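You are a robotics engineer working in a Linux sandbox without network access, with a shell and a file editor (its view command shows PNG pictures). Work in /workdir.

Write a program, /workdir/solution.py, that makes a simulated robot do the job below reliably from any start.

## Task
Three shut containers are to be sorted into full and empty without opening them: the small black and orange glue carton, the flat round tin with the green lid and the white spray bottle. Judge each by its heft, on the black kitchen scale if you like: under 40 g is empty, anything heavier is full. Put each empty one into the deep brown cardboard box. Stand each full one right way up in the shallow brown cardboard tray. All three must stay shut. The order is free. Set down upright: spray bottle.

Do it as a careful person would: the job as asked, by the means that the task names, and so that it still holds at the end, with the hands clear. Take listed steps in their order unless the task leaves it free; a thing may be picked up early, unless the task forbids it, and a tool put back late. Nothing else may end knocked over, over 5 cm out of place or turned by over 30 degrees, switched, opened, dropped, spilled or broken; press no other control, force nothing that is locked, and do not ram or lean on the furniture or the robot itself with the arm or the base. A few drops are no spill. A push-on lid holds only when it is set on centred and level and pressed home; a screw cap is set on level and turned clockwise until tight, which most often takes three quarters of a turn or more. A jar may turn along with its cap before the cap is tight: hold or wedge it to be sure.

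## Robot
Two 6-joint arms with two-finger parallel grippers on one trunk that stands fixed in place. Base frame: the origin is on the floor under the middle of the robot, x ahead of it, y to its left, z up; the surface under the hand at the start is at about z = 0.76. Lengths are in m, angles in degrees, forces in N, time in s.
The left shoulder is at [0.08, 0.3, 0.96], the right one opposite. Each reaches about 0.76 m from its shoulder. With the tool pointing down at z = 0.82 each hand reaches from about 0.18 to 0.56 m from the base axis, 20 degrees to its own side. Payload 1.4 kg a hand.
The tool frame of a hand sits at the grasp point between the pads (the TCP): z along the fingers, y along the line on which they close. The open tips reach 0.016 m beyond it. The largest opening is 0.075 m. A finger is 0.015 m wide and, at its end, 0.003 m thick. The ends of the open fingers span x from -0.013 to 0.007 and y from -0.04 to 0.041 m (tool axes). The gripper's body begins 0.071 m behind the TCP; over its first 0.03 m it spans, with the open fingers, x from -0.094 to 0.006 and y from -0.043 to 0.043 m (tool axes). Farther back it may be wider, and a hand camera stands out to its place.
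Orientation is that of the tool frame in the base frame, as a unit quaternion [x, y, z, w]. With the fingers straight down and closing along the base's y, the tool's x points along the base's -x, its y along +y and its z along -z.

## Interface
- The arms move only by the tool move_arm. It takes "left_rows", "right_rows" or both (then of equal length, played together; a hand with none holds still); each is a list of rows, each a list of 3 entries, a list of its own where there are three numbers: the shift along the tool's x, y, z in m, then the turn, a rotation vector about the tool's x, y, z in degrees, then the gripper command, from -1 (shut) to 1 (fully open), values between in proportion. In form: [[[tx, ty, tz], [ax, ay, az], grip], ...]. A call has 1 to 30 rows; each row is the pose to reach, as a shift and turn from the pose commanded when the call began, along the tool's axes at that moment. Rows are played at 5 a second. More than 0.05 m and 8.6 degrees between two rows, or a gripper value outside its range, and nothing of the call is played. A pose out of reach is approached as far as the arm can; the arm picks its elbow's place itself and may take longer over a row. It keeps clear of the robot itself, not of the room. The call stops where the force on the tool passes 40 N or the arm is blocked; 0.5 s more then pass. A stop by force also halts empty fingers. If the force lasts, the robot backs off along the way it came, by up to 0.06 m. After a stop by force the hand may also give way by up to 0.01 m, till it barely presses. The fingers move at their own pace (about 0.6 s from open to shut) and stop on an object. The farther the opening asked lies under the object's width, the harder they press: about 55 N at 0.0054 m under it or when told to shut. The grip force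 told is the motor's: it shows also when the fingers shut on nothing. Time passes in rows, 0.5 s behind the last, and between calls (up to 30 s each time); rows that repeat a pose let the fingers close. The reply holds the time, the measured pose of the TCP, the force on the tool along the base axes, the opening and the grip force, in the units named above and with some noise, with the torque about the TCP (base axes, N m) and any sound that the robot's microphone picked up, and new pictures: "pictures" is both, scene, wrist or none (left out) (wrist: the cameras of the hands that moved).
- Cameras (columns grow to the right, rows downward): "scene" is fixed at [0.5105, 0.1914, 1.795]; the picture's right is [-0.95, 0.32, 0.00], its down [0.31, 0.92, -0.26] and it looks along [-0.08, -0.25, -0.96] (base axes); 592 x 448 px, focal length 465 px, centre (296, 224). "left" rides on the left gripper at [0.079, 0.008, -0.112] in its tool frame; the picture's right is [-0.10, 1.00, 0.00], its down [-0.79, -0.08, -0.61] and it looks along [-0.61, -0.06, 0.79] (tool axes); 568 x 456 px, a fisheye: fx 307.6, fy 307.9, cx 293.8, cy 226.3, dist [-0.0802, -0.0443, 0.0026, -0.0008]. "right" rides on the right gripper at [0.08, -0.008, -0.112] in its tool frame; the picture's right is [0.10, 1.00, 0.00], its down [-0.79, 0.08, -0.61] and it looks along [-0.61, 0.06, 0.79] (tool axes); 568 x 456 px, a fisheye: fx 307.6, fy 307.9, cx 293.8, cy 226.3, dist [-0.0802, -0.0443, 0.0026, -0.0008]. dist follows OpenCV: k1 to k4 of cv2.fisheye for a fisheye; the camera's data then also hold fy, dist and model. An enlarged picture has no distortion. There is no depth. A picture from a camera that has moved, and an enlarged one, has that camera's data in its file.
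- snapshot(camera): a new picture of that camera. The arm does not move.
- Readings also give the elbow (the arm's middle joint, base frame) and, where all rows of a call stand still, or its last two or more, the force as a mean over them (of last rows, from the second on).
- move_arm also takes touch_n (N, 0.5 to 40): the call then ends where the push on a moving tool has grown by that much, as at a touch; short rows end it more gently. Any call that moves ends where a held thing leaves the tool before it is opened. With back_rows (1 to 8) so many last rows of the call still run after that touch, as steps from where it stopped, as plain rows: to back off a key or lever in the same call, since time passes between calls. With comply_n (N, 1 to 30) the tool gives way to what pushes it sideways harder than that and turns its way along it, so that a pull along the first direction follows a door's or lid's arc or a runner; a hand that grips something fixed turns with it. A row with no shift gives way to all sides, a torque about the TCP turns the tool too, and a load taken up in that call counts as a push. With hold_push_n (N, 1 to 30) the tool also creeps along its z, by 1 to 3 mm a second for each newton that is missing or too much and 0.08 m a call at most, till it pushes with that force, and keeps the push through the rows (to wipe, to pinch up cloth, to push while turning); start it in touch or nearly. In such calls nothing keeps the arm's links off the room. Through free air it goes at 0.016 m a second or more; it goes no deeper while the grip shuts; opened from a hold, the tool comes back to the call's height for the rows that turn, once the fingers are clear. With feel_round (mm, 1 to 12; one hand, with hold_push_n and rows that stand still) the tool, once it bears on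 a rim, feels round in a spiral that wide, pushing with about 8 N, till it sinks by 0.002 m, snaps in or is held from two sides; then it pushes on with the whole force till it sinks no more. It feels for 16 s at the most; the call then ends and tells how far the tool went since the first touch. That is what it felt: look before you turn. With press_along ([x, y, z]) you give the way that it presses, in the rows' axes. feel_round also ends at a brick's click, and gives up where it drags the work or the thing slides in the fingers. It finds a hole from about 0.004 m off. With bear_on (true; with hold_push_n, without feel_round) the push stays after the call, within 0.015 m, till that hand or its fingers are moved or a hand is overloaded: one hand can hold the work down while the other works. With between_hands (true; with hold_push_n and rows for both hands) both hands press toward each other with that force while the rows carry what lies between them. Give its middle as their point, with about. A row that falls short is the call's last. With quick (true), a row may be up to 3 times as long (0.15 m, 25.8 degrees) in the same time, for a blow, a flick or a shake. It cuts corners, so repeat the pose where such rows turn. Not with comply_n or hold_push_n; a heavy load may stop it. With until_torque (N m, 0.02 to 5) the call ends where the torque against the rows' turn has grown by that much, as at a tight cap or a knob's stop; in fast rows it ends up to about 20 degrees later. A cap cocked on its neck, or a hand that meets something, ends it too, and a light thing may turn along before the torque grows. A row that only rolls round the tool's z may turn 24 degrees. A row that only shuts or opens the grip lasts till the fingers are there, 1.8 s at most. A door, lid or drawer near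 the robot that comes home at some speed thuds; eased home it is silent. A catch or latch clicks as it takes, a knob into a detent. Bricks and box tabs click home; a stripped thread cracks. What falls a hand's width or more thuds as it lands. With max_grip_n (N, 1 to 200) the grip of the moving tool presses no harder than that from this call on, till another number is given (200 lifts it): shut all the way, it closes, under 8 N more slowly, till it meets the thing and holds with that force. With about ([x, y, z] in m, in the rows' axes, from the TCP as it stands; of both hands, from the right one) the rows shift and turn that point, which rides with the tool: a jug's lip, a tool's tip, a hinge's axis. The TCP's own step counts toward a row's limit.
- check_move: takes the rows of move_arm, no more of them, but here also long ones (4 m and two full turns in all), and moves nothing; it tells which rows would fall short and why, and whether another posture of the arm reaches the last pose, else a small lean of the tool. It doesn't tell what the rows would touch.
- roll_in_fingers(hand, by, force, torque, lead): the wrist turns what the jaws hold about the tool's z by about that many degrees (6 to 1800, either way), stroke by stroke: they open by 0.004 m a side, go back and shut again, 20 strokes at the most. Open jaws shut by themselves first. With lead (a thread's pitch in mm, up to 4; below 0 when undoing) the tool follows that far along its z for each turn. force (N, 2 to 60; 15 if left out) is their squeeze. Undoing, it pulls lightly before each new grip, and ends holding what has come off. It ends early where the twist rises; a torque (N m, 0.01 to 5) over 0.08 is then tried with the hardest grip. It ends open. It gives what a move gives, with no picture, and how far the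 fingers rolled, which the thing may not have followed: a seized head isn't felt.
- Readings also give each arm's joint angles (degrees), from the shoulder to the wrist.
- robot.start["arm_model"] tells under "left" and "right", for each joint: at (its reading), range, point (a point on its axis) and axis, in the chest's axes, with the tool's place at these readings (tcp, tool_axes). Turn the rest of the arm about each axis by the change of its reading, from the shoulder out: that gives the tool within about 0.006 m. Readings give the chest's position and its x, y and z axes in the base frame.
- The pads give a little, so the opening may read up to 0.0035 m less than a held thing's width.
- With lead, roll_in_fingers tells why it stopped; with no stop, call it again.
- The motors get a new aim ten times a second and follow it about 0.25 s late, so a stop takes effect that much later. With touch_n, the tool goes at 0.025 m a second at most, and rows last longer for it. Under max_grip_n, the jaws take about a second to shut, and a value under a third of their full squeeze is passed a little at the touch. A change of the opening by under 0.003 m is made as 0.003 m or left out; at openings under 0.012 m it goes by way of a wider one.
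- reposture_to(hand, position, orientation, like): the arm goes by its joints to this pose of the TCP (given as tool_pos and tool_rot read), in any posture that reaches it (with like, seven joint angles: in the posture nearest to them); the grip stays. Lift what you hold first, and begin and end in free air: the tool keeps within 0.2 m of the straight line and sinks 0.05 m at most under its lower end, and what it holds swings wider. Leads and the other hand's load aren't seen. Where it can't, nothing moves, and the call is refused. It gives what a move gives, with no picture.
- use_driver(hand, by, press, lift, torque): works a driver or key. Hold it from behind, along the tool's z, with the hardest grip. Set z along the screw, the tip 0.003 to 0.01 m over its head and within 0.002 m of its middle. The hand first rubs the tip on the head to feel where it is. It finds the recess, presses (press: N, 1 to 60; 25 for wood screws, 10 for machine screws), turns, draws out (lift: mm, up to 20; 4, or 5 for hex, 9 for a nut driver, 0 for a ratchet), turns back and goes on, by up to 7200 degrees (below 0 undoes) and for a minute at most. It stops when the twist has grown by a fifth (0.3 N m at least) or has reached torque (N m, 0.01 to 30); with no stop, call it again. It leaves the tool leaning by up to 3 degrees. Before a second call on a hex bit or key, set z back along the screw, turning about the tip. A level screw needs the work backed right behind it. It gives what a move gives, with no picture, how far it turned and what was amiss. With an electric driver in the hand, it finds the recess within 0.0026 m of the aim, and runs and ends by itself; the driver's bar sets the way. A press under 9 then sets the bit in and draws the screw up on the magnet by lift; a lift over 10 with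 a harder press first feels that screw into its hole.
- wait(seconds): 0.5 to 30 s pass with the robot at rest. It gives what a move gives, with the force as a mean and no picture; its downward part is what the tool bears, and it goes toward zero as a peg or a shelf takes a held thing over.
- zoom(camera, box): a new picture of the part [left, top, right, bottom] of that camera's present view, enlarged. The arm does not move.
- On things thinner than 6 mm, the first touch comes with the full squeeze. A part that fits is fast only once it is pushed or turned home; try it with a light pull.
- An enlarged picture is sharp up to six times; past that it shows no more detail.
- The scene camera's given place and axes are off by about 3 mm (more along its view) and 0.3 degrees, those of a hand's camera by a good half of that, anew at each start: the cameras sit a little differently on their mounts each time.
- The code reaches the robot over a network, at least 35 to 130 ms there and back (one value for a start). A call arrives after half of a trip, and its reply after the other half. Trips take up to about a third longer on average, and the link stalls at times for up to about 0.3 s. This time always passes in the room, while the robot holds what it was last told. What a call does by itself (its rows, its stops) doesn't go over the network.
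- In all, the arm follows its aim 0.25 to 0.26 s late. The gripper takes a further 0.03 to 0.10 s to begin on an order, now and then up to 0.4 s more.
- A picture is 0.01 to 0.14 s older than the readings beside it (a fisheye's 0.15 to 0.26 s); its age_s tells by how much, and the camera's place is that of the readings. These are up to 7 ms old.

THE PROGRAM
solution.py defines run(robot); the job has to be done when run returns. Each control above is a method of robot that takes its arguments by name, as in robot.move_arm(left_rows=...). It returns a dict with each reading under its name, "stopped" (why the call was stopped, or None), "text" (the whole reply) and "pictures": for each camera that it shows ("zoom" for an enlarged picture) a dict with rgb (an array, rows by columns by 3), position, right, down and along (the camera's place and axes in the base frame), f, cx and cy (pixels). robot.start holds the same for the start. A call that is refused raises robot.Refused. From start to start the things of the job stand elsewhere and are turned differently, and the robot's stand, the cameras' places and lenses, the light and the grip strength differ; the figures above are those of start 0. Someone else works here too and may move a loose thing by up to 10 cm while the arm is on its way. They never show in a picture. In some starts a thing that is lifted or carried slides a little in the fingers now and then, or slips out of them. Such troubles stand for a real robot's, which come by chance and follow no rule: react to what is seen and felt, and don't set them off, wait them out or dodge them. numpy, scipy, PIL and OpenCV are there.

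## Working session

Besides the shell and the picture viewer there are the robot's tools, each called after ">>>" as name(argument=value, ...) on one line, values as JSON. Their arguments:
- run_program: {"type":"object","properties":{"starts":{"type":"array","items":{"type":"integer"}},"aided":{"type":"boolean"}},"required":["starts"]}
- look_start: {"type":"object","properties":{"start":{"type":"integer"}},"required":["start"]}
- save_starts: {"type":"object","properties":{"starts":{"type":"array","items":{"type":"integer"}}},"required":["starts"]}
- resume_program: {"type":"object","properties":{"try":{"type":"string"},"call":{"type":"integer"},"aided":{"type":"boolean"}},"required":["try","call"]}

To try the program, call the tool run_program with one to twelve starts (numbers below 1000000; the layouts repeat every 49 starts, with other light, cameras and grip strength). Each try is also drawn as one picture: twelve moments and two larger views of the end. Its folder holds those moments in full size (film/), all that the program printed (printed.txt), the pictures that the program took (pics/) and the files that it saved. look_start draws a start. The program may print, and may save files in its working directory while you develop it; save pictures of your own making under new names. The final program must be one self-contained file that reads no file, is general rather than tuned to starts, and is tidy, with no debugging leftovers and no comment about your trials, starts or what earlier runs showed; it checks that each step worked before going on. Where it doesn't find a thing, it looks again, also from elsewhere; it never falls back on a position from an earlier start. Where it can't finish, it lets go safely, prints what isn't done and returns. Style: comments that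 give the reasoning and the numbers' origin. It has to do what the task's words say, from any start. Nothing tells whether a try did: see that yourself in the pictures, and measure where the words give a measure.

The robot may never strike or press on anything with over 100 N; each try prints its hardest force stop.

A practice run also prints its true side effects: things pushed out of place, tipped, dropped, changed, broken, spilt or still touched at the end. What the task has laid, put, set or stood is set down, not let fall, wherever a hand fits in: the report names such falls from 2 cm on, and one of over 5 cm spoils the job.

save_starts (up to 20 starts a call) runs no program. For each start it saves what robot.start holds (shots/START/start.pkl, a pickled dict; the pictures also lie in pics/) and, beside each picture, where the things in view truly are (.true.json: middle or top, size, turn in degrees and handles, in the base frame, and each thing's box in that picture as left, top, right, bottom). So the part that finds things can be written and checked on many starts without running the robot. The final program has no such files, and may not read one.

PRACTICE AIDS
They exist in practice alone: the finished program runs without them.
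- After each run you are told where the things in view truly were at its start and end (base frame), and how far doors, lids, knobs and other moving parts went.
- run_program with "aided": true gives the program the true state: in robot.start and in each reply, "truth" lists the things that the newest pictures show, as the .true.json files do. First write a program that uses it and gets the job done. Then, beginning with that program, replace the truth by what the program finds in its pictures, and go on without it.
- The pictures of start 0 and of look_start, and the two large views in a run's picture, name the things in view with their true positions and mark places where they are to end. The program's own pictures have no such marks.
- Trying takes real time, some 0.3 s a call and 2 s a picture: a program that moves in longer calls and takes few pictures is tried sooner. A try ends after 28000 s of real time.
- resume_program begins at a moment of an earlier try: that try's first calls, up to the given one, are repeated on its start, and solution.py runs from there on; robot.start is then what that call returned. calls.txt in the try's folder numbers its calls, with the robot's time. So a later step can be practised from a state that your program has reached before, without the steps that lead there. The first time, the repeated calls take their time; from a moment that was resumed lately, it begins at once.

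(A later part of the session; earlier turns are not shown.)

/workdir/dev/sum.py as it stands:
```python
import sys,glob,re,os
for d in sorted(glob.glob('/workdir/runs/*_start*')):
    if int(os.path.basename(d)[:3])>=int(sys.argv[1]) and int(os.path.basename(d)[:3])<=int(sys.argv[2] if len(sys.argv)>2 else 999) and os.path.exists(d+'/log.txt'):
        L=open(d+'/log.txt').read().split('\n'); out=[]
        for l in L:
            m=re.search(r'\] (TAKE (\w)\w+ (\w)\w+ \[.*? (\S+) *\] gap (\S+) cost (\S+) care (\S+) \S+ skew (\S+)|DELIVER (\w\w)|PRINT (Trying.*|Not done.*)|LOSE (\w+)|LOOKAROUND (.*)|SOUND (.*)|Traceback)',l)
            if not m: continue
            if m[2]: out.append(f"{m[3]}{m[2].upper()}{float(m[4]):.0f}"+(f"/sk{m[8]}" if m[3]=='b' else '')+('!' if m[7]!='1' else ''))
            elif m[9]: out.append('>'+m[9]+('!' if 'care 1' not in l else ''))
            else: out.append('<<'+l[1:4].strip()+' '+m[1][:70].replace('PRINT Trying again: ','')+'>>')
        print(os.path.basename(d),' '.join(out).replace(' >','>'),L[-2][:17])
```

>>> run_program(starts=[35,36,37,39,40,41,42,43,44,45,46,48], aided=true)

```text
start 35: the program ran to its end; ended at 421 s after 241 calls; force stops 0; side effects: none; picture: runs/031_start35/film.png
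truly, at the start (base frame, m): glue box middle [0.356, -0.018, 0.773], turned 69.0 degrees; packing box middle [0.384, -0.244, 0.802], turned -88.0 degrees; needle tin middle [0.55, -0.1, 0.768], turned 90.0 degrees; carton lid top [0.457, 0.247, 0.764], turned 63.0 degrees; spray bottle middle [0.513, 0.024, 0.895], turned 45.0 degrees; box lid middle [0.457, 0.247, 0.772], turned 63.0 degrees; kitchen scale middle [0.48, -0.52, 0.769], turned -90.0 degrees; glue box flap middle [0.338, -0.066, 0.777], turned to 90.0 degrees (shut 90.0, open 0.0); tin lid middle [0.55, -0.1, 0.774], turned 90.0 degrees; mixing cup middle [0.65, 0.25, 0.781], turned 90.0 degrees; kitchen scale tare button middle [0.394, -0.575, 0.779], slid to -0.0 (shut 0.0, open 0.002); slotted base middle [0.67, -0.36, 0.763], turned 94.0 degrees; spray bottle trigger middle [0.487, -0.001, 0.985], turned to -0.0 degrees (shut 0.0, open 20.0); napkin holder middle [0.715, -0.125, 0.797], turned 93.0 degrees; napkin holder middle [0.715, 0.125, 0.797], turned 88.0 degrees; glue tube middle [0.757, 0.325, 0.766], turned -144.0 degrees
truly, at the end (base frame, m): glue box middle [0.38, -0.247, 0.777], turned 91.0 degrees; packing box middle [0.384, -0.244, 0.802], turned -88.0 degrees; carton lid top [0.457, 0.247, 0.764], turned 63.0 degrees; spray bottle middle [0.474, 0.284, 0.899], turned 33.0 degrees
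truly, parts that move: glue box flap turns from 90 (shut) to 0 (open) degrees: 90 at the start, 90 to 90 on the way, 90 at the end; kitchen scale tare button slides from 0 (shut) to 2 (open) mm: -0 at the start, -0 to -0 on the way, -0 at the end; spray bottle trigger turns from 0 (shut) to 20 (open) degrees: -0 at the start, -0 to -0 on the way, -0 at the end
calls 241 time 420.3 cpu 37

start 36: the program ran to its end; ended at 358 s after 223 calls; force stops 0; side effects: none; picture: runs/031_start36/film.png
truly, at the start (base frame, m): glue box middle [0.376, 0.057, 0.773], turned -153.0 degrees; packing box middle [0.464, -0.249, 0.802], turned -39.0 degrees; needle tin middle [0.55, -0.05, 0.768], turned 90.0 degrees; carton lid top [0.428, 0.271, 0.764], turned -128.0 degrees; spray bottle middle [0.63, 0.062, 0.895], turned 177.0 degrees; box lid middle [0.428, 0.271, 0.772], turned -128.0 degrees; kitchen scale middle [0.48, -0.47, 0.769], turned -90.0 degrees; glue box flap middle [0.421, 0.08, 0.777], turned to 90.0 degrees (shut 90.0, open 0.0); kitchen scale tare button middle [0.394, -0.525, 0.779], slid to -0.0 (shut 0.0, open 0.002); mixing cup middle [0.65, 0.3, 0.781], turned 90.0 degrees; slotted base middle [0.67, -0.31, 0.763], turned 94.0 degrees; tin lid middle [0.55, -0.05, 0.774], turned 90.0 degrees; glue cap middle [0.72, 0.356, 0.771], turned -144.0 degrees; napkin holder middle [0.715, 0.175, 0.797], turned 88.0 degrees; spray bottle trigger middle [0.667, 0.06, 0.985], turned to -0.0 degrees (shut 0.0, open 20.0); engraved panel middle [0.708, -0.473, 0.761], turned 96.0 degrees
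truly, at the end (base frame, m): glue box middle [0.468, -0.256, 0.777], turned 142.0 degrees; packing box middle [0.464, -0.249, 0.802], turned -39.0 degrees; carton lid top [0.428, 0.271, 0.764], turned -129.0 degrees; spray bottle middle [0.461, 0.307, 0.899], turned -159.0 degrees
truly, parts that move: glue box flap turns from 90 (shut) to 0 (open) degrees: 90 at the start, 90 to 90 on the way, 90 at the end; kitchen scale tare button slides from 0 (shut) to 2 (open) mm: -0 at the start, -0 to -0 on the way, -0 at the end; spray bottle trigger turns from 0 (shut) to 20 (open) degrees: -0 at the start, -0 to -0 on the way, -0 at the end
calls 223 time 358.2 cpu 32

start 37: the program ran to its end; ended at 371 s after 236 calls; force stops 0; side effects: none; picture: runs/031_start37/film.png
truly, at the start (base frame, m): glue box middle [0.523, -0.009, 0.773], turned 83.0 degrees; packing box middle [0.495, -0.267, 0.802], turned 11.0 degrees; needle tin middle [0.6, -0.05, 0.768], turned 90.0 degrees; carton lid top [0.442, 0.297, 0.764], turned -106.0 degrees; spray bottle middle [0.674, 0.094, 0.895], turned -85.0 degrees; box lid middle [0.442, 0.297, 0.772], turned -106.0 degrees; kitchen scale middle [0.53, -0.47, 0.769], turned -90.0 degrees; kitchen scale tare button middle [0.444, -0.525, 0.779], slid to -0.0 (shut 0.0, open 0.002); glue box flap middle [0.517, -0.059, 0.777], turned to 90.0 degrees (shut 90.0, open 0.0); mixing cup middle [0.7, 0.3, 0.781], turned 90.0 degrees; spray bottle trigger middle [0.671, 0.131, 0.985], turned to -0.0 degrees (shut 0.0, open 20.0); tin lid middle [0.6, -0.05, 0.774], turned 90.0 degrees; slotted base middle [0.72, -0.31, 0.763], turned 94.0 degrees; glue cap middle [0.77, 0.356, 0.771], turned -144.0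 degrees; napkin holder middle [0.765, 0.175, 0.797], turned 88.0 degrees; engraved panel middle [0.758, -0.473, 0.761], turned 96.0 degrees
truly, at the end (base frame, m): glue box middle [0.462, -0.275, 0.777], turned 11.0 degrees; packing box middle [0.495, -0.267, 0.802], turned 11.0 degrees; carton lid top [0.442, 0.297, 0.764], turned -106.0 degrees; spray bottle middle [0.46, 0.344, 0.899], turned 44.0 degrees; spray bottle trigger middle [0.433, 0.319, 0.989], turned to -0.0 degrees (shut 0.0, open 20.0)
truly, parts that move: kitchen scale tare button slides from 0 (shut) to 2 (open) mm: -0 at the start, -0 to -0 on the way, -0 at the end; glue box flap turns from 90 (shut) to 0 (open) degrees: 90 at the start, 90 to 90 on the way, 90 at the end; spray bottle trigger turns from 0 (shut) to 20 (open) degrees: -0 at the start, -0 to -0 on the way, -0 at the end
calls 236 time 370.5 cpu 36

start 39: the program ran to its end; ended at 356 s after 225 calls; force stops 0; side effects: none; picture: runs/031_start39/film.png
truly, at the start (base frame, m): glue box middle [0.359, -0.023, 0.773], turned 69.0 degrees; packing box middle [0.467, -0.277, 0.802], turned -13.0 degrees; needle tin middle [0.55, -0.05, 0.768], turned 90.0 degrees; carton lid top [0.439, 0.259, 0.764], turned 29.0 degrees; spray bottle middle [0.622, 0.048, 0.895], turned 27.0 degrees; box lid middle [0.439, 0.259, 0.772], turned 29.0 degrees; kitchen scale middle [0.48, -0.47, 0.769], turned -90.0 degrees; kitchen scale tare button middle [0.394, -0.525, 0.779], slid to -0.0 (shut 0.0, open 0.002); glue box flap middle [0.342, -0.071, 0.777], turned to 90.0 degrees (shut 90.0, open 0.0); mixing cup middle [0.65, 0.3, 0.781], turned 90.0 degrees; slotted base middle [0.67, -0.31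, 0.763], turned 94.0 degrees; tin lid middle [0.55, -0.05, 0.774], turned 90.0 degrees; spray bottle trigger middle [0.589, 0.031, 0.985], turned to -0.0 degrees (shut 0.0, open 20.0); glue cap middle [0.72, 0.356, 0.771], turned -144.0 degrees; napkin holder middle [0.715, 0.175, 0.797], turned 88.0 degrees; engraved panel middle [0.708, -0.473, 0.761], turned 96.0 degrees
truly, at the end (base frame, m): glue box middle [0.49, -0.279, 0.777], turned -12.0 degrees; packing box middle [0.467, -0.277, 0.802], turned -13.0 degrees; carton lid top [0.438, 0.261, 0.764], turned 28.0 degrees; spray bottle middle [0.475, 0.282, 0.899], turned -1.0 degrees
truly, parts that move: kitchen scale tare button slides from 0 (shut) to 2 (open) mm: -0 at the start, -0 to -0 on the way, -0 at the end; glue box flap turns from 90 (shut) to 0 (open) degrees: 90 at the start, 90 to 90 on the way, 90 at the end; spray bottle trigger turns from 0 (shut) to 20 (open) degrees: -0 at the start, -0 to -0 on the way, -0 at the end
calls 225 time 355.1 cpu 34

start 40: the program ran to its end; ended at 383 s after 234 calls; force stops 0; side effects: carton was pushed out of place; base was pushed out of place; picture: runs/031_start40/film.png
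truly, at the start (base frame, m): glue box middle [0.454, -0.09, 0.773], turned -22.0 degrees; packing box middle [0.49, -0.263, 0.802], turned -8.0 degrees; carton lid top [0.525, 0.191, 0.764], turned 98.0 degrees; spray bottle middle [0.532, 0.008, 0.895], turned -169.0 degrees; box lid middle [0.525, 0.191, 0.772], turned 98.0 degrees; glue box flap middle [0.407, -0.071, 0.777], turned to 90.0 degrees (shut 90.0, open 0.0); kitchen scale middle [0.53, -0.52, 0.769], turned -90.0 degrees; kitchen scale tare button middle [0.444, -0.575, 0.779], slid to -0.0 (shut 0.0, open 0.002); tin lid middle [0.6, -0.1, 0.774], turned 90.0 degrees; mixing cup middle [0.7, 0.25, 0.781], turned 90.0 degrees; spray bottle trigger middle [0.568, 0.015, 0.985], turned to -0.0 degrees (shut 0.0, open 20.0); slotted base middle [0.72, -0.36, 0.763], turned 94.0 degrees; glue cap middle [0.77, 0.306, 0.771], turned -144.0 degrees; napkin holder middle [0.765, -0.125, 0.797], turned 93.0 degrees; napkin holder middle [0.765, 0.125, 0.797], turned 88.0 degrees; glue tube middle [0.807, 0.325, 0.766], turned -144.0 degrees
truly, at the end (base frame, m): glue box middle [0.638, -0.353, 0.777], turned -166.0 degrees; packing box middle [0.657, -0.346, 0.802], turned 14.0 degrees; needle tin middle [0.538, 0.135, 0.771], turned 128.0 degrees; carton lid top [0.525, 0.191, 0.764], turned 98.0 degrees; spray bottle middle [0.514, 0.243, 0.899], turned 143.0 degrees
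truly, parts that move: glue box flap turns from 90 (shut) to 0 (open) degrees: 90 at the start, 90 to 90 on the way, 90 at the end; kitchen scale tare button slides from 0 (shut) to 2 (open) mm: -0 at the start, -0 to -0 on the way, -0 at the end; spray bottle trigger turns from 0 (shut) to 20 (open) degrees: -0 at the start, -0 to -0 on the way, -0 at the end
calls 234 time 382.6 cpu 44

start 41: the program ran to its end; ended at 412 s after 243 calls; force stops 0; side effects: none; picture: runs/031_start41/film.png
truly, at the start (base frame, m): glue box middle [0.405, 0.008, 0.773], turned 106.0 degrees; packing box middle [0.388, -0.23, 0.802], turned 77.0 degrees; carton lid top [0.424, 0.283, 0.764], turned 97.0 degrees; spray bottle middle [0.577, 0.112, 0.895], turned -117.0 degrees; kitchen scale middle [0.48, -0.52, 0.769], turned -90.0 degrees; tin lid middle [0.55, -0.1, 0.774], turned 90.0 degrees; glue box flap middle [0.419, -0.04, 0.777], turned to 90.0 degrees (shut 90.0, open 0.0); kitchen scale tare button middle [0.394, -0.575, 0.779], slid to -0.0 (shut 0.0, open 0.002); slotted base middle [0.67, -0.36, 0.763], turned 94.0 degrees; box lid middle [0.424, 0.283, 0.772], turned 97.0 degrees; napkin holder middle [0.715, -0.125, 0.797], turned 93.0 degrees; engraved panel middle [0.708, -0.523, 0.761], turned 96.0 degrees; napkin holder middle [0.792, -0.127, 0.797], turned 89.0 degrees
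truly, at the end (base frame, m): glue box middle [0.385, -0.235, 0.777], turned 77.0 degrees; packing box middle [0.388, -0.23, 0.802], turned 77.0 degrees; needle tin middle [0.428, 0.246, 0.771], turned 132.0 degrees; carton lid top [0.424, 0.283, 0.764], turned 97.0 degrees; spray bottle middle [0.42, 0.354, 0.899], turned -128.0 degrees; spray bottle trigger middle [0.442, 0.383, 0.989], turned to -0.0 degrees (shut 0.0, open 20.0)
truly, parts that move: glue box flap turns from 90 (shut) to 0 (open) degrees: 90 at the start, 90 to 90 on the way, 90 at the end; kitchen scale tare button slides from 0 (shut) to 2 (open) mm: -0 at the start, -0 to -0 on the way, -0 at the end; spray bottle trigger turns from 0 (shut) to 20 (open) degrees: -0 at the start, -0 to -0 on the way, -0 at the end
calls 243 time 411.7 cpu 39

start 42: the program ran to its end; ended at 428 s after 245 calls; force stops 0; side effects: none; picture: runs/031_start42/film.png
truly, at the start (base frame, m): glue box middle [0.369, -0.03, 0.773], turned -153.0 degrees; packing box middle [0.481, -0.24, 0.802], turned 139.0 degrees; carton lid top [0.44, 0.288, 0.764], turned 118.0 degrees; spray bottle middle [0.498, 0.069, 0.895], turned 73.0 degrees; box lid middle [0.44, 0.288, 0.772], turned 118.0 degrees; kitchen scale middle [0.48, -0.47, 0.769], turned -90.0 degrees; kitchen scale tare button middle [0.394, -0.525, 0.779], slid to -0.0 (shut 0.0, open 0.002); mixing cup middle [0.65, 0.3, 0.781], turned 90.0 degrees; spray bottle trigger middle [0.488, 0.034, 0.985], turned to -0.0 degrees (shut 0.0, open 20.0); slotted base middle [0.67, -0.31, 0.763], turned 94.0 degrees; glue box flap middle [0.414, -0.007, 0.777], turned to 90.0 degrees (shut 90.0, open 0.0); tin lid middle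 [0.55, -0.05, 0.774], turned 90.0 degrees; glue cap middle [0.72, 0.356, 0.771], turned -144.0 degrees; napkin holder middle [0.715, 0.175, 0.797], turned 88.0 degrees; engraved panel middle [0.708, -0.473, 0.761], turned 96.0 degrees; glue tube middle [0.757, 0.375, 0.766], turned -144.0 degrees
truly, at the end (base frame, m): glue box middle [0.484, -0.246, 0.777], turned 140.0 degrees; packing box middle [0.481, -0.24, 0.802], turned 139.0 degrees; needle tin middle [0.461, 0.243, 0.771], turned 165.0 degrees; carton lid top [0.441, 0.288, 0.764], turned 118.0 degrees; spray bottle middle [0.41, 0.328, 0.899], turned 149.0 degrees
truly, parts that move: kitchen scale tare button slides from 0 (shut) to 2 (open) mm: -0 at the start, -0 to -0 on the way, -0 at the end; spray bottle trigger turns from 0 (shut) to 20 (open) degrees: -0 at the start, -0 to -0 on the way, -0 at the end; glue box flap turns from 90 (shut) to 0 (open) degrees: 90 at the start, 90 to 90 on the way, 90 at the end
calls 245 time 428.1 cpu 42

start 43: the program ran to its end; ended at 430 s after 234 calls; force stops 4, the hardest at 40 N; side effects: none; picture: runs/031_start43/film.png
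truly, at the start (base frame, m): glue box middle [0.364, -0.149, 0.773], turned 103.0 degrees; packing box middle [0.48, -0.27, 0.802], turned 90.0 degrees; needle tin middle [0.55, -0.1, 0.768], turned 90.0 degrees; carton lid top [0.438, 0.239, 0.764], turned 17.0 degrees; spray bottle middle [0.55, 0.044, 0.895], turned 5.0 degrees; box lid middle [0.438, 0.239, 0.772], turned 17.0 degrees; glue box flap middle [0.376, -0.198, 0.777], turned to 90.0 degrees (shut 90.0, open 0.0); kitchen scale middle [0.48, -0.52, 0.769], turned -90.0 degrees; tin lid middle [0.55, -0.1, 0.774], turned 90.0 degrees; mixing cup middle [0.65, 0.25, 0.781], turned 90.0 degrees; kitchen scale tare button middle [0.394, -0.575, 0.779], slid to -0.0 (shut 0.0, open 0.002); spray bottle trigger middle [0.513, 0.041, 0.985], turned to -0.0 degrees (shut 0.0, open 20.0); slotted base middle [0.67, -0.36, 0.763], turned 94.0 degrees; glue cap middle [0.72, 0.306, 0.771], turned -144.0 degrees; napkin holder middle [0.715, -0.125, 0.797], turned 93.0 degrees; napkin holder middle [0.715, 0.125, 0.797], turned 88.0 degrees
truly, at the end (base frame, m): glue box middle [0.475, -0.278, 0.777], turned 91.0 degrees; packing box middle [0.478, -0.272, 0.802], turned 91.0 degrees; needle tin middle [0.37, 0.214, 0.771], turned 166.0 degrees; carton lid top [0.438, 0.239, 0.764], turned 17.0 degrees; spray bottle middle [0.478, 0.247, 0.899], turned -12.0 degrees
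truly, parts that move: glue box flap turns from 90 (shut) to 0 (open) degrees: 90 at the start, 90 to 90 on the way, 90 at the end; kitchen scale tare button slides from 0 (shut) to 2 (open) mm: -0 at the start, -0 to -0 on the way, -0 at the end; spray bottle trigger turns from 0 (shut) to 20 (open) degrees: -0 at the start, -0 to -0 on the way, -0 at the end
calls 234 time 429.4 cpu 36

start 44: the program ran to its end; ended at 349 s after 224 calls; force stops 0; side effects: none; picture: runs/031_start44/film.png
truly, at the start (base frame, m): glue box middle [0.352, -0.007, 0.773], turned -131.0 degrees; packing box middle [0.445, -0.214, 0.802], turned 176.0 degrees; needle tin middle [0.5, -0.05, 0.768], turned 90.0 degrees; carton lid top [0.438, 0.287, 0.764], turned 78.0 degrees; spray bottle middle [0.542, 0.071, 0.895], turned -174.0 degrees; kitchen scale middle [0.43, -0.47, 0.769], turned -90.0 degrees; slotted base middle [0.62, -0.31, 0.763], turned 94.0 degrees; kitchen scale tare button middle [0.344, -0.525, 0.779], slid to -0.0 (shut 0.0, open 0.002); tin lid middle [0.5, -0.05, 0.774], turned 90.0 degrees; glue box flap middle [0.385, 0.031, 0.777], turned to 90.0 degrees (shut 90.0, open 0.0); engraved panel middle [0.658, -0.473, 0.761], turned 96.0 degrees; spray bottle trigger middle [0.579, 0.075, 0.985], turned to -0.0 degrees (shut 0.0, open 20.0); napkin holder middle [0.665, -0.075, 0.797], turned 93.0 degrees; box lid middle [0.438, 0.287, 0.772], turned 78.0 degrees; plain panel middle [0.648, -0.597, 0.761], turned 85.0 degrees; napkin holder middle [0.742, -0.077, 0.797], turned 89.0 degrees
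truly, at the end (base frame, m): glue box middle [0.451, -0.216, 0.777], turned 176.0 degrees; packing box middle [0.445, -0.214, 0.802], turned 176.0 degrees; carton lid top [0.438, 0.287, 0.764], turned 78.0 degrees; spray bottle middle [0.447, 0.329, 0.899], turned -148.0 degrees
truly, parts that move: kitchen scale tare button slides from 0 (shut) to 2 (open) mm: -0 at the start, -0 to -0 on the way, -0 at the end; glue box flap turns from 90 (shut) to 0 (open) degrees: 90 at the start, 90 to 90 on the way, 90 at the end; spray bottle trigger turns from 0 (shut) to 20 (open) degrees: -0 at the start, -0 to -0 on the way, -0 at the end
calls 224 time 348.1 cpu 37

start 45: the program ran to its end; ended at 395 s after 228 calls; force stops 0; side effects: none; picture: runs/031_start45/film.png
truly, at the start (base frame, m): glue box middle [0.384, -0.013, 0.773], turned 166.0 degrees; packing box middle [0.511, -0.312, 0.802], turned 165.0 degrees; needle tin middle [0.55, -0.1, 0.768], turned 90.0 degrees; carton lid top [0.412, 0.185, 0.764], turned 70.0 degrees; spray bottle middle [0.6, 0.022, 0.895], turned -151.0 degrees; box lid middle [0.412, 0.185, 0.772], turned 70.0 degrees; kitchen scale middle [0.48, -0.52, 0.769], turned -90.0 degrees; tin lid middle [0.55, -0.1, 0.774], turned 90.0 degrees; mixing cup middle [0.65, 0.25, 0.781], turned 90.0 degrees; kitchen scale tare button middle [0.394, -0.575, 0.779], slid to -0.0 (shut 0.0, open 0.002); glue box flap middle [0.433, -0.025, 0.777], turned to 90.0 degrees (shut 90.0, open 0.0); slotted base middle [0.67, -0.36, 0.763], turned 94.0 degrees; glue cap middle [0.72, 0.306, 0.771], turned -144.0 degrees; spray bottle trigger middle [0.632, 0.04, 0.985], turned to -0.0 degrees (shut 0.0, open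 20.0); napkin holder middle [0.715, 0.125, 0.797], turned 88.0 degrees; napkin holder middle [0.715, -0.125, 0.797], turned 93.0 degrees
truly, at the end (base frame, m): glue box middle [0.517, -0.315, 0.777], turned 165.0 degrees; packing box middle [0.511, -0.312, 0.802], turned 165.0 degrees; needle tin middle [0.383, 0.122, 0.771], turned 143.0 degrees; carton lid top [0.412, 0.185, 0.764], turned 69.0 degrees; spray bottle middle [0.435, 0.242, 0.899], turned -141.0 degrees
truly, parts that move: kitchen scale tare button slides from 0 (shut) to 2 (open) mm: -0 at the start, -0 to -0 on the way, -0 at the end; glue box flap turns from 90 (shut) to 0 (open) degrees: 90 at the start, 90 to 90 on the way, 90 at the end; spray bottle trigger turns from 0 (shut) to 20 (open) degrees: -0 at the start, -0 to -0 on the way, -0 at the end
calls 228 time 394.8 cpu 35

start 46: the program ran to its end; ended at 429 s after 268 calls; force stops 0; side effects: none; picture: runs/031_start46/film.png
truly, at the start (base frame, m): glue box middle [0.451, 0.035, 0.773], turned 2.0 degrees; packing box middle [0.43, -0.276, 0.802], turned -163.0 degrees; needle tin middle [0.55, -0.05, 0.768], turned 90.0 degrees; carton lid top [0.515, 0.364, 0.764], turned -80.0 degrees; spray bottle middle [0.62, 0.093, 0.895], turned -68.0 degrees; kitchen scale middle [0.48, -0.47, 0.769], turned -90.0 degrees; kitchen scale tare button middle [0.394, -0.525, 0.779], slid to -0.0 (shut 0.0, open 0.002); slotted base middle [0.67, -0.31, 0.763], turned 94.0 degrees; tin lid middle [0.55, -0.05, 0.774], turned 90.0 degrees; glue box flap middle [0.401, 0.033, 0.777], turned to 90.0 degrees (shut 90.0, open 0.0); engraved panel middle [0.708, -0.473, 0.761], turned 96.0 degrees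; spray bottle trigger middle [0.606, 0.127, 0.985], turned to -0.0 degrees (shut 0.0, open 20.0); napkin holder middle [0.715, -0.075, 0.797], turned 93.0 degrees; plain panel middle [0.698, -0.597, 0.761], turned 85.0 degrees
truly, at the end (base frame, m): glue box middle [0.428, -0.278, 0.777], turned 18.0 degrees; packing box middle [0.43, -0.276, 0.802], turned -163.0 degrees; needle tin middle [0.523, 0.315, 0.771], turned 149.0 degrees; carton lid top [0.516, 0.364, 0.764], turned -80.0 degrees; spray bottle middle [0.504, 0.409, 0.899], turned -33.0 degrees
truly, parts that move: kitchen scale tare button slides from 0 (shut) to 2 (open) mm: -0 at the start, -0 to -0 on the way, -0 at the end; glue box flap turns from 90 (shut) to 0 (open) degrees: 90 at the start, 90 to 90 on the way, 90 at the end; spray bottle trigger turns from 0 (shut) to 20 (open) degrees: -0 at the start, -0 to -0 on the way, -0 at the end
calls 268 time 428.5 cpu 38

start 48: the program ran to its end; ended at 351 s after 216 calls; force stops 0; side effects: none; picture: runs/031_start48/film.png
truly, at the start (base frame, m): glue box middle [0.382, -0.072, 0.773], turned -56.0 degrees; packing box middle [0.459, -0.303, 0.802], turned -18.0 degrees; needle tin middle [0.5, -0.1, 0.768], turned 90.0 degrees; carton lid top [0.409, 0.28, 0.764], turned -176.0 degrees; spray bottle middle [0.562, 0.043, 0.895], turned -128.0 degrees; kitchen scale middle [0.43, -0.52, 0.769], turned -90.0 degrees; tin lid middle [0.5, -0.1, 0.774], turned 90.0 degrees; slotted base middle [0.62, -0.36, 0.763], turned 94.0 degrees; kitchen scale tare button middle [0.344, -0.575, 0.779], slid to -0.0 (shut 0.0, open 0.002); glue box flap middle [0.353, -0.03, 0.777], turned to 90.0 degrees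 (shut 90.0, open 0.0); napkin holder middle [0.665, -0.125, 0.797], turned 93.0 degrees; box lid middle [0.409, 0.28, 0.772], turned -176.0 degrees; engraved panel middle [0.658, -0.523, 0.761], turned 96.0 degrees; napkin holder middle [0.742, -0.127, 0.797], turned 89.0 degrees; napkin holder middle [0.678, 0.0, 0.797], turned 86.0 degrees; plain panel middle [0.648, -0.647, 0.761], turned 85.0 degrees
truly, at the end (base frame, m): glue box middle [0.45, -0.302, 0.777], turned -17.0 degrees; packing box middle [0.459, -0.303, 0.802], turned -18.0 degrees; needle tin middle [0.367, 0.279, 0.771], turned 139.0 degrees; spray bottle middle [0.462, 0.293, 0.899], turned -130.0 degrees
truly, parts that move: kitchen scale tare button slides from 0 (shut) to 2 (open) mm: -0 at the start, -0 to -0 on the way, -0 at the end; glue box flap turns from 90 (shut) to 0 (open) degrees: 90 at the start, 90 to 90 on the way, 90 at the end; spray bottle trigger turns from 0 (shut) to 20 (open) degrees: -0 at the start, -0 to -0 on the way, -0 at the end
calls 216 time 350.5 cpu 31
```

```bash
cd /workdir && grep -v creep runs/031_start40/log.txt | cut -c1-210 | sed -n 1,200p | grep -v "   go " | head -90
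```

```text
[ 13  15.5 c  1]    sightings scene box [(1.92, [482.0, -256.0]), (1.54, [466.0, -254.0])]
[ 17  15.5 c  2]    sightings scene tray [(1.75, [507.0, 196.0]), (1.83, [515.0, 198.0])]
[ 19  15.5 c  4]    sightings scene scale [(1.76, [523.0, -510.0])]
[ 20  15.5 c  5]    sightings scene bottle [(1.82, [523.0, 15.0])]
[ 21  15.5 c  6]    sightings scene carton [(1.88, [452.0, -86.0])]
[ 22  15.5 c  7]    sightings scene tin [(2.0, [592.0, -92.0])]
[ 22  15.5 c  7] survey box:0.95/1.00 tray:0.82/1.00 scale:0.74/1.00 bottle:0.87/1.00 carton:0.87/1.00 tin:1.00/1.00
[ 22  15.5 c  7]       box[ 481.6 -256.4  760. ]@172 err[-8.4  6.6  0. ]@0
[ 22  15.5 c  7]       tray[515.3 197.6 760. ]@98 err[-9.7  6.6  0. ]@0
[ 22  15.5 c  7]       scale[ 523.2 -510.2  760. ]@0 err[-6.8  9.8  0. ]@0
[ 22  15.5 c  7]       bottle[522.9  15.2 760. ]@-169 err[-6.2  7.8  0. ]@-0
[ 22  15.5 c  7]       carton[452. -86. 760.]@-22 err[-8.5  6.6  0. ]@0
[ 22  15.5 c  7]       tin[592.1 -92.3 760. ]@0 err[-7.9  7.7  0. ]@0
[ 24  28.3 c 12] look left None dpose [-11.    6.8   8.5   1.2   5.8] dthing None box:0.98/0.91 tray:0.48/1.00 scale:0.98/0.67 bottle:0.59/0.36 carton:0.75/1.00 
[ 26  36.5 c 12] look left None dpose [-4.1 -0.6 -3.3 -0.   1.2] dthing None tray:0.63/0.99 bottle:0.79/0.20 
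[ 28  41.9 c 13] look left None dpose [-1.9 -3.3  4.5 -0.1 -0.6] dthing None box:0.93/0.40 tray:0.73/0.55 bottle:0.84/0.42 carton:0.63/0.70 
[ 32  53.7 c 17] look right None dpose [-0.2  3.9  2.5 -0.1 -4.9] dthing None box:0.57/0.85 tray:0.85/0.64 scale:0.28/0.41 bottle:0.48/0.24 carton:0.31/1.00 tin:0.19/1.00 
[ 34  60.6 c 18] look right None dpose [-9.7  1.6  1.6 -0.3  1.9] dthing None box:0.62/0.86 tray:0.91/0.57 scale:0.40/0.55 bottle:0.66/0.50 carton:0.56/0.79 tin:0.46/0.39 
[ 37  69.6 c 19] look right None dpose [-4.8 -0.6  1.7  0.2 -3.2] dthing None box:0.21/0.80 tray:0.56/0.96 bottle:0.30/0.34 carton:0.64/1.00 tin:0.44/1.00 
[ 41  80.4 c 19] LOSE box
[ 44  80.4 c 20]    sightings scene box [(1.94, [529.0, -333.0]), (1.65, [494.0, -328.0])]
[ 44  80.4 c 20] survey tray:0.80/1.00 scale:0.96/0.80 bottle:0.86/1.00 carton:0.89/1.00 tin:1.00/1.00 box:0.92/1.00
[ 44  80.4 c 20]       box[ 529.4 -332.6  760. ]@172 err[-7.6  7.4  0. ]@0
[ 44  80.4 c 20] TAKE right carton [447.3 -84.1 785.  -21.7   0. ] gap 0.052 cost 1.1 care 1 bottle skew 0
[ 48  91.3 c 21] look right carton dpose [-6.3  7.4 -3.3  0.1  2.5] dthing [-2.1  2.6] tray:0.55/0.44 bottle:0.58/0.34 carton:0.87/1.00 tin:0.89/0.20 box:0.19/0.53 carton[449.8 -83.3 760. ]@-21 err[-10.7   9.3 
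[ 51  96.3 c 21] look right carton dpose [-0.6 -1.3  0.3 -0.1  1.2] dthing [ 1.6 -4.9] tray:0.81/0.33 bottle:0.77/0.26 carton:0.85/1.00 box:0.52/0.48 carton[451.4 -88.3 760. ]@-22 err[-9.1  4.3  0. ]@-0
[ 54 103.3 c 21]    shut gap 33.2 [444.3 -86.8 781.6 -22.4  -0.3]
[ 55 105.1 c 22] DELIVER scale [ 528.2 -505.1  799.6 -134.5   -0.3] height 38 care 0.2 box
[ 58 114.3 c 22] LOSE box
[ 60 114.3 c 22]    sightings scene box [(1.78, [649.0, -338.0])]
[ 60 114.3 c 22] survey tray:0.80/1.00 scale:0.76/0.62 bottle:0.86/1.00 carton:0.53/0.47 tin:1.00/1.00 box:0.86/1.00
[ 60 114.3 c 22]       carton[ 521.1 -510.7  814.9]@-134 err[-27.    2.2  -1.1]@1
[ 60 114.3 c 22]       box[ 648.6 -338.4  760. ]@14 err[-8.4  7.6  0. ]@0
[ 61 114.3 c 22] look right scale dpose [ 6.5  0.8  2.2 -0.  -0.5] dthing [-11.4  -2. ] scale:0.98/0.59 carton:0.64/0.61 box:0.30/0.12 scale[ 511.8 -512.2  760. ]@1 err[-18.2   7.8   0. ]@1
[ 61 114.3 c 22] DELIVER scale [ 516.8 -507.1  799.6 -134.1   -0.3] height 38 care 1 bottle
[ 65 117.1 c 23]    sightings scene scale [(1.57, [523.0, -517.0])]
[ 65 117.1 c 23] survey tray:0.82/1.00 scale:0.84/0.63 bottle:0.87/1.00 carton:0.48/0.47 tin:1.00/1.00 box:0.86/1.00
[ 65 117.1 c 23]       scale[ 523.3 -517.4  760. ]@0 err[-6.7  2.6  0. ]@0
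[ 65 117.1 c 23]       carton[ 511.4 -512.3  811.9]@-134 err[-21.7   0.7   1.9]@-0
[ 66 117.1 c 23] look right scale dpose [ 4.1 -0.9 -2.  -0.   0.6] dthing [-8.9  1.2] scale:0.96/0.58 carton:0.65/0.65 scale[ 514.4 -516.3  760. ]@1 err[-15.6   3.7   0. ]@1
[ 66 117.1 c 23] SETDOWN [ 519.4 -511.2  799.6 -134.4   -0.3] at [ 520.5 -508.1  831.6 -134.1    0.2]
[ 69 124.2 c 23] LOWERED -1.7
[ 73 129.3 c 24] look right carton dpose [ 0.4 -0.2  0.  -0.   1.2] dthing [2.9 2.7] scale:0.96/0.68 carton:0.99/1.00 carton[ 519.8 -514.5  778. ]@-134 err[-16.3   3.5   0. ]@1
[ 75 135.5 c 24] look right scale dpose [-3.9  3.2  2.1 -0.1  0.5] dthing [3.8 0.9] scale:0.76/0.85 carton:0.27/0.67 box:0.59/1.00 scale[ 518.1 -515.3  760. ]@1 err[-11.9   4.7   0. ]@1
[ 77 135.5 c 24] read 6
[ 78 135.5 c 24] look right carton dpose [ 0.4  1.1 -0.2 -0.   0.3] dthing [5.3 0.3] scale:0.85/0.85 carton:0.71/0.63 box:0.55/1.00 carton[ 525.1 -514.1  778. ]@-134 err[-11.    3.8   0. ]@1
[ 78 135.5 c 24] PRINT The carton weighs 6 g.
[ 83 142.5 c 25]    sightings scene scale [(1.76, [523.0, -510.0])]
[ 84 142.5 c 25]    sightings scene carton [(1.77, [529.0, -509.0])]
[ 84 142.5 c 26] survey tray:0.82/1.00 scale:0.83/0.89 bottle:0.87/1.00 carton:0.77/0.98 tin:1.00/1.00 box:0.86/1.00
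[ 84 142.5 c 26]       scale[ 523.2 -510.2  760. ]@0 err[-6.8  9.8  0. ]@0
[ 84 142.5 c 26]       carton[ 529.3 -509.4  778. ]@-134 err[-6.7  8.6  0. ]@1
[ 84 142.5 c 26] TAKE right carton [ 525.8 -513.   804.4   45.5   30. ] gap 0.075 cost 0.6 care 1 bottle skew -180
[ 86 149.1 c 26] look right carton dpose [ 3.3 -0.6 -3.8 -0.4 -0.3] dthing [0.6 0.5] tray:0.43/0.43 scale:0.69/0.76 bottle:0.67/0.55 carton:0.92/1.00 box:0.96/0.45 carton[ 530.  -508.9  778. ]@-134 err[-6.1  9.
[ 89 154.1 c 27] look right carton dpose [ 0.2 -0.5 -0.3 -0.   0.4] dthing [-0.9  0.6] tray:0.82/0.44 scale:0.89/0.76 bottle:0.81/0.36 carton:0.92/1.00 box:0.91/0.24 carton[ 529.  -508.3  778. ]@-134 err[-7.   
[ 93 165.1 c 27]    shut gap 33.2 [ 524.6 -511.7  799.4   45.4   29.6]
[ 94 166.9 c 27] DELIVER box [ 614.1 -347.1  785.4   14.1   29.6] height 108 care 1 bottle
[ 96 171.0 c 27] survey tray:0.81/1.00 scale:0.23/0.18 bottle:0.86/1.00 carton:0.23/0.23 tin:1.00/1.00 box:0.84/0.77
[ 96 171.0 c 27]       carton[ 622.3 -347.   873.2]@-166 err[-2.   8.7 -2.8]@0
[ 97 171.0 c 28] look right box dpose [-2.3  0.7  0.9 -0.   0.2] dthing [ 3.5 -2.6] carton:0.82/0.61 tin:0.62/1.00 box:0.94/0.62 box[ 652. -341.  760.]@14 err[-5.  5.  0.]@0
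[ 97 171.0 c 28] SETDOWN [ 617.6 -349.6  785.4   14.1   29.6] at [ 614.6 -347.6  895.6   14.    30.3]
[100 179.3 c 28] LOWERED -3.1
[104 184.4 c 28] look right carton dpose [ 0.8 -0.  -0.7  0.1  0.7] dthing [ 4.5 -1. ] carton:0.92/0.80 tin:0.89/1.00 box:0.72/0.51 carton[ 626.8 -348.9  764. ]@-166 err[-4.4  5.8  0. ]@-0
[111 194.5 c 29]    sightings scene box [(1.86, [649.0, -339.0]), (1.66, [632.0, -343.0])]
[111 194.5 c 29] survey tray:0.80/1.00 scale:0.82/0.89 bottle:0.86/1.00 carton:0.67/1.00 tin:1.00/1.00 box:0.88/1.00
[111 194.5 c 29]       carton[ 626.8 -348.9  764. ]@-166 err[-4.4  5.8  0. ]@-0
[111 194.5 c 29]       box[ 648.6 -338.5  760. ]@14 err[-8.4  7.5  0. ]@0
[111 194.5 c 29] TAKE right tin [586.  -94.7 780.5  21.3  25. ] gap 0.075 cost 0.4 care 1 bottle skew 21
[114 203.9 c 29] look right tin dpose [-0.8 -0.4  0.2  0.4 -0.7] dthing [4.1 2.1] bottle:0.84/0.33 tin:0.92/1.00 box:0.99/0.32 tin[596.2 -90.2 760. ]@0 err[-3.8  9.8  0. ]@0
[117 208.0 c 30] look right tin dpose [-0.6 -0.9  0.3  0.3 -0.1] dthing [-1.2 -1.6] bottle:0.95/0.28 tin:0.98/1.00 box:0.97/0.24 tin[595.  -91.9 760. ]@0 err[-5.   8.1  0. ]@0
[120 214.3 c 30]    shut gap 65.8 [589.1 -94.  778.8  21.4  25.1]
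[121 216.3 c 30] DELIVER scale [ 517.4 -507.7  796.8  -23.2   25.1] height 94 care 1 bottle
[124 223.0 c 30]    sightings scene scale [(1.65, [523.0, -518.0])]
[124 223.0 c 30] survey tray:0.82/1.00 scale:0.92/0.57 bottle:0.88/1.00 carton:0.65/1.00 tin:0.71/0.27 box:0.87/1.00
[124 223.0 c 30]       scale[ 523.2 -517.6  760. ]@0 err[-6.8  2.4  0. ]@0
[124 223.0 c 30]       tin[ 521.8 -507.2  869.4]@-44 err[-9.2  2.8  0.4]@-0
[125 223.0 c 31] look right scale dpose [ 3.6  0.7  0.8 -0.4  0.3] dthing [-2.1  1. ] scale:1.00/0.53 carton:0.56/0.65 tin:0.55/0.67 box:0.73/0.95 scale[ 521.1 -516.6  760. ]@1 err[-8.9  3.4  0. ]@1
[125 223.0 c 31] SETDOWN [ 515.2 -514.1  796.8  -22.6   25.1] at [ 519.6 -504.1  889.   -23.    24.7]
[129 233.3 c 31] LOWERED 0.6
[133 238.2 c 31] look right tin dpose [ 0.4 -1.  -1.7 -0.   0.2] dthing [ 0.3 -2.6] scale:0.99/0.71 carton:0.63/0.37 tin:1.00/1.00 box:0.75/0.82 tin[ 519.4 -516.7  778. ]@-44 err[-7.6  3.3  0. ]@-0
[135 241.4 c 31] look right scale dpose [-1.8  2.4  4.6  0.2  0.2] dthing [ 0.4 -0.2] scale:0.79/0.90 carton:0.71/0.72 tin:0.83/1.00 box:0.81/0.95 scale[ 521.5 -516.8  760. ]@1 err[-8.5  3.2  0. ]@1
[137 241.4 c 31] read 57
[138 241.4 c 31] look right tin dpose [ 0.3  0.6 -0.2 -0.   0.1] dthing [2.1 1.3] scale:0.86/0.90 carton:0.63/0.72 tin:0.78/1.00 box:0.83/0.95 tin[ 521.5 -515.4  778. ]@-44 err[-5.5  4.6  0. ]@-0
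[138 241.4 c 31] PRINT The tin weighs 57 g.
[142 247.2 c 32]    sightings scene scale [(1.76, [523.0, -510.0])]
[142 247.2 c 32] survey tray:0.81/1.00 scale:0.84/0.89 bottle:0.87/1.00 carton:0.67/1.00 tin:0.88/1.00 box:0.86/1.00
[142 247.2 c 32]       scale[ 523.2 -510.2  760. ]@0 err[-6.8  9.8  0. ]@0
[142 247.2 c 32]       tin[ 521.5 -515.4  778. ]@-44 err[-5.5  4.6  0. ]@-0
[142 247.2 c 40] TAKE left bottle [ 521.6   15.  1008.1   10.9   60. ] gap 0.075 cost 0.0 care 1 bottle skew -180
[144 262.4 c 40] look left bottle dpose [-8.5 -3.6 -0.8 -0.6 -0.7] dthing [1.1 3.5] tray:0.22/0.12 bottle:0.79/0.66 box:0.98/0.42 bottle[524.   18.7 760. ]@-168 err[-5.  11.3  0. ]@1
```

View /workdir/runs/031_start40/film.png

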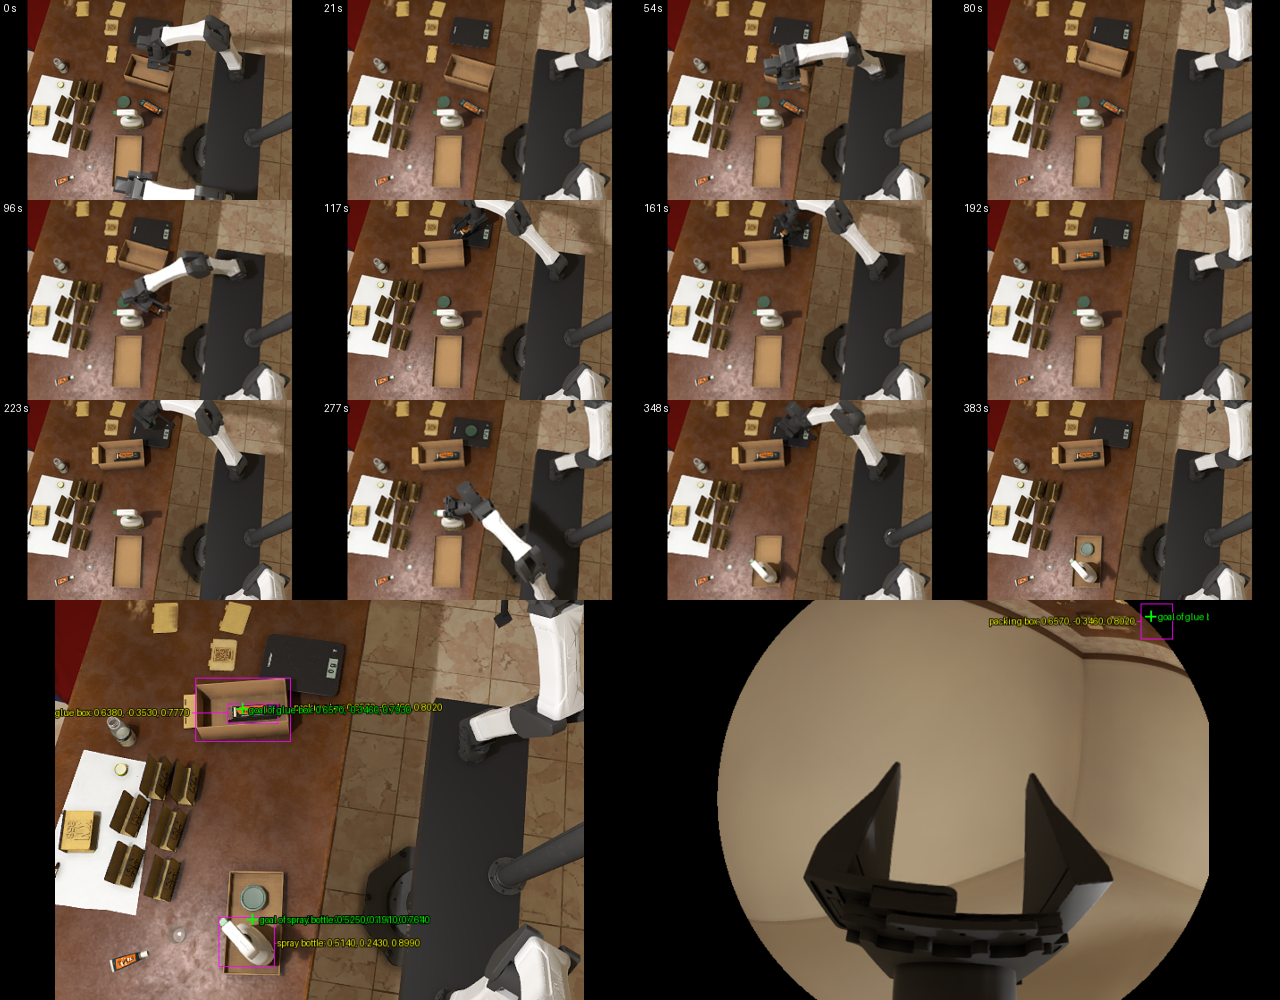

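```bash
cd /workdir && grep -v creep runs/031_start43/log.txt | cut -c1-190 | grep -n "STOP\|PRINT\|TAKE\|DELIVER\|SETDOWN\|LOSE\|LOWERED\|SOUND" | head -50; python3 dev/sum.py 31 31 | cut -c1-200; ls runs/031_*/L*.pkl | wc -l
```

```text
26:[ 40  87.3 c 21] TAKE right carton [ 365.1 -143.9  787.   103.4  -10. ] gap 0.075 cost 1.3 care 1 bottle skew 0
35:[ 50 112.6 c 22] DELIVER scale [ 479.1 -519.5  802.2   60.3  -10. ] height 94 care 1 bottle
40:[ 53 119.1 c 22] SETDOWN [ 479.5 -524.3  802.2   60.   -10. ] at [ 477.3 -518.9  903.1   60.6   -9.8]
44:[ 56 126.9 c 22] LOWERED 1.9
50:[ 65 137.4 c 24] PRINT The carton weighs 6 g.
54:[ 69 144.6 c 24] TAKE right carton [ 484.4 -521.   803.  -120.8    0. ] gap 0.075 cost 0.0 care 1 bottle skew -180
63:[ 78 165.5 c 25] DELIVER box [ 480.2 -267.7  786.2  -89.7   -0.1] height 108 care 1 bottle
67:[ 81 170.3 c 25] SETDOWN [ 479.1 -267.7  786.2  -90.1   -0.1] at [ 480.7 -267.3  890.2  -89.9    0.3]
71:[ 85 180.0 c 25] LOWERED -1.4
77:[ 93 194.1 c 26] TAKE right tin [ 547.6 -100.5  780.    42.4   10. ] gap 0.075 cost 3.0 care 1 bottle skew 42
79:[ 97 205.0 c 26] STOPPED stopped in row 4 (right hand): the force on the tool passed its limit at 40 N (the readings are from after the stop); the commanded pose is now the measured one
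80:[ 98 205.9 c 26] PRINT Trying again: the right arm was stopped in row 4 (right hand): the force on the tool passed its limit at 40 N (the readings are from after the stop); the commanded pos
81:[ 99 208.1 c 26] STOPPED stopped in row 8 (right hand): the force on the tool passed its limit at 40 N (the readings are from after the stop); the commanded pose is now the measured one
82:[100 209.0 c 26] PRINT Trying again: the right arm was stopped in row 8 (right hand): the force on the tool passed its limit at 40 N (the readings are from after the stop); the commanded pos
86:[105 218.7 c 27] TAKE right tin [ 547.6 -100.5  780.    42.4   10. ] gap 0.075 cost 4.3 care 1 bottle skew 42
88:[109 230.0 c 27] STOPPED stopped in row 5 (right hand): the force on the tool passed its limit at 40 N (the readings are from after the stop); the commanded pose is now the measured one
89:[110 230.9 c 27] PRINT Trying again: the right arm was stopped in row 5 (right hand): the force on the tool passed its limit at 40 N (the readings are from after the stop); the commanded pos
90:[111 232.9 c 27] STOPPED stopped in row 7 (right hand): the force on the tool passed its limit at 40 N (the readings are from after the stop); the commanded pose is now the measured one
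91:[112 233.8 c 27] PRINT Trying again: the right arm was stopped in row 7 (right hand): the force on the tool passed its limit at 40 N (the readings are from after the stop); the commanded pos
94:[116 243.8 c 29] TAKE left bottle [ 549.5   44.9 1008.1    4.3   60. ] gap 0.075 cost 0.0 care 1 bottle skew 0
103:[133 271.5 c 29] PRINT The bottle weighs about 754 g.
104:[133 271.5 c 29] DELIVER tray [ 477.1  256.6 1013.   -12.8   60.1] height 52 care 1 bottle
107:[155 290.1 c 30] SETDOWN [ 477.1  256.6 1013.   -12.8   60.1] at [ 477.3  257.1 1051.3  -12.6   60. ]
110:[167 300.9 c 30] LOWERED -3.2
113:[178 316.7 c 30] LOSE bottle
117:[179 316.7 c 31] TAKE right tin [550.4 -89.1 779.3 -57.6  45. ] gap 0.075 cost 3.3 care 1 bottle skew -58
126:[189 338.9 c 32] DELIVER scale [ 473.7 -513.2  795.1  -43.1   45.1] height 94 care 1 bottle
130:[193 346.4 c 32] SETDOWN [ 473.2 -515.4  795.1  -42.9   45.1] at [ 471.1 -511.9  887.7  -43.2   43.8]
134:[198 358.6 c 32] LOWERED -1.2
140:[207 368.4 c 33] PRINT The tin weighs 57 g.
144:[210 374.2 c 34] TAKE right tin [ 474.2 -519.1  797.9  -27.9   38. ] gap 0.075 cost 0.8 care 1 bottle skew -43
153:[219 392.6 c 35] DELIVER tray [362.3 215.1 781.5  34.7  38.1] height 108 care 1 bottle
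157:[223 403.3 c 35] SETDOWN [361.8 215.7 781.5  33.4  38.1] at [361.5 209.5 874.9  34.4  37.1]
161:[226 411.6 c 35] LOWERED -2.8
167:[234 429.4 c 36] PRINT All three are sorted.
031_start35 cL10>ta cR10>sc! cR10>bo tR18>sc tR45>tr bL60/sk-20>tr [241 420.3 c 37] 
031_start36 cR10>sc cR10>bo tR31>sc tR38>tr bL60/sk-180>tr [223 358.2 c 32] 
031_start37 cR30>sc cR20>bo tR31>sc tR45>tr bL88/sk20>tr [236 370.5 c 36] 
031_start39 cR10>sc cR10>bo tR31>sc tR38>tr bL60/sk-20>tr <<223 LOSE bottle>> [225 355.1 c 34] 
031_start40 <<41 LOSE box>> cR0>sc! <<58 LOSE box>>>sc cR30>bo tR25>sc bL60/sk-180>tr tR38>tr <<229 LOSE tin>> <<229 the tin isn't where it was.>> [234 382.6 c 44] 
031_start41 cR10>sc cR10>bo tR18>sc tR45>tr <<138 SOUND heard: thud>> <<139 the tin has slipped out.>> <<139 LOSE tin>> tR45>tr bR88/sk-180>tr [243 411.7 c 39] 
031_start42 cR20>sc cR10>bo tR45>sc tR25>ta tL25>tr bL60/sk-160>tr [245 428.1 c 42] 
031_start43 <<36 LOOKAROUND ['scale']>> cR-10>sc cR0>bo tR10 <<98 the right arm was stopped in row 4 (right hand): t>> <<100 the right arm was stopped in row 8 (right hand): t>> tR10 <<110 the right a
031_start44 cR0>sc cR0>bo tR25>sc tR45>tr bL60/sk-180>tr [224 348.1 c 37] 
031_start45 cR10 <<40 LOSE carton>> <<40 the carton isn't where it was.>> cR10>sc cR10>bo tR38>sc tR25>tr bR75/sk-180>tr [228 394.8 c 35] 
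031_start46 cR10>sc>sc cR10 <<83 LOSE carton>> <<83 the carton isn't where it was.>> cR10>bo tR25>sc tR25>ta tL25>tr bL60/sk20>tr [268 428.5 c 38] 
031_start48 cR0>sc cR0>bo tR25>sc tR45>tr bR88/sk-180>tr [216 350.5 c 31] 
367
```

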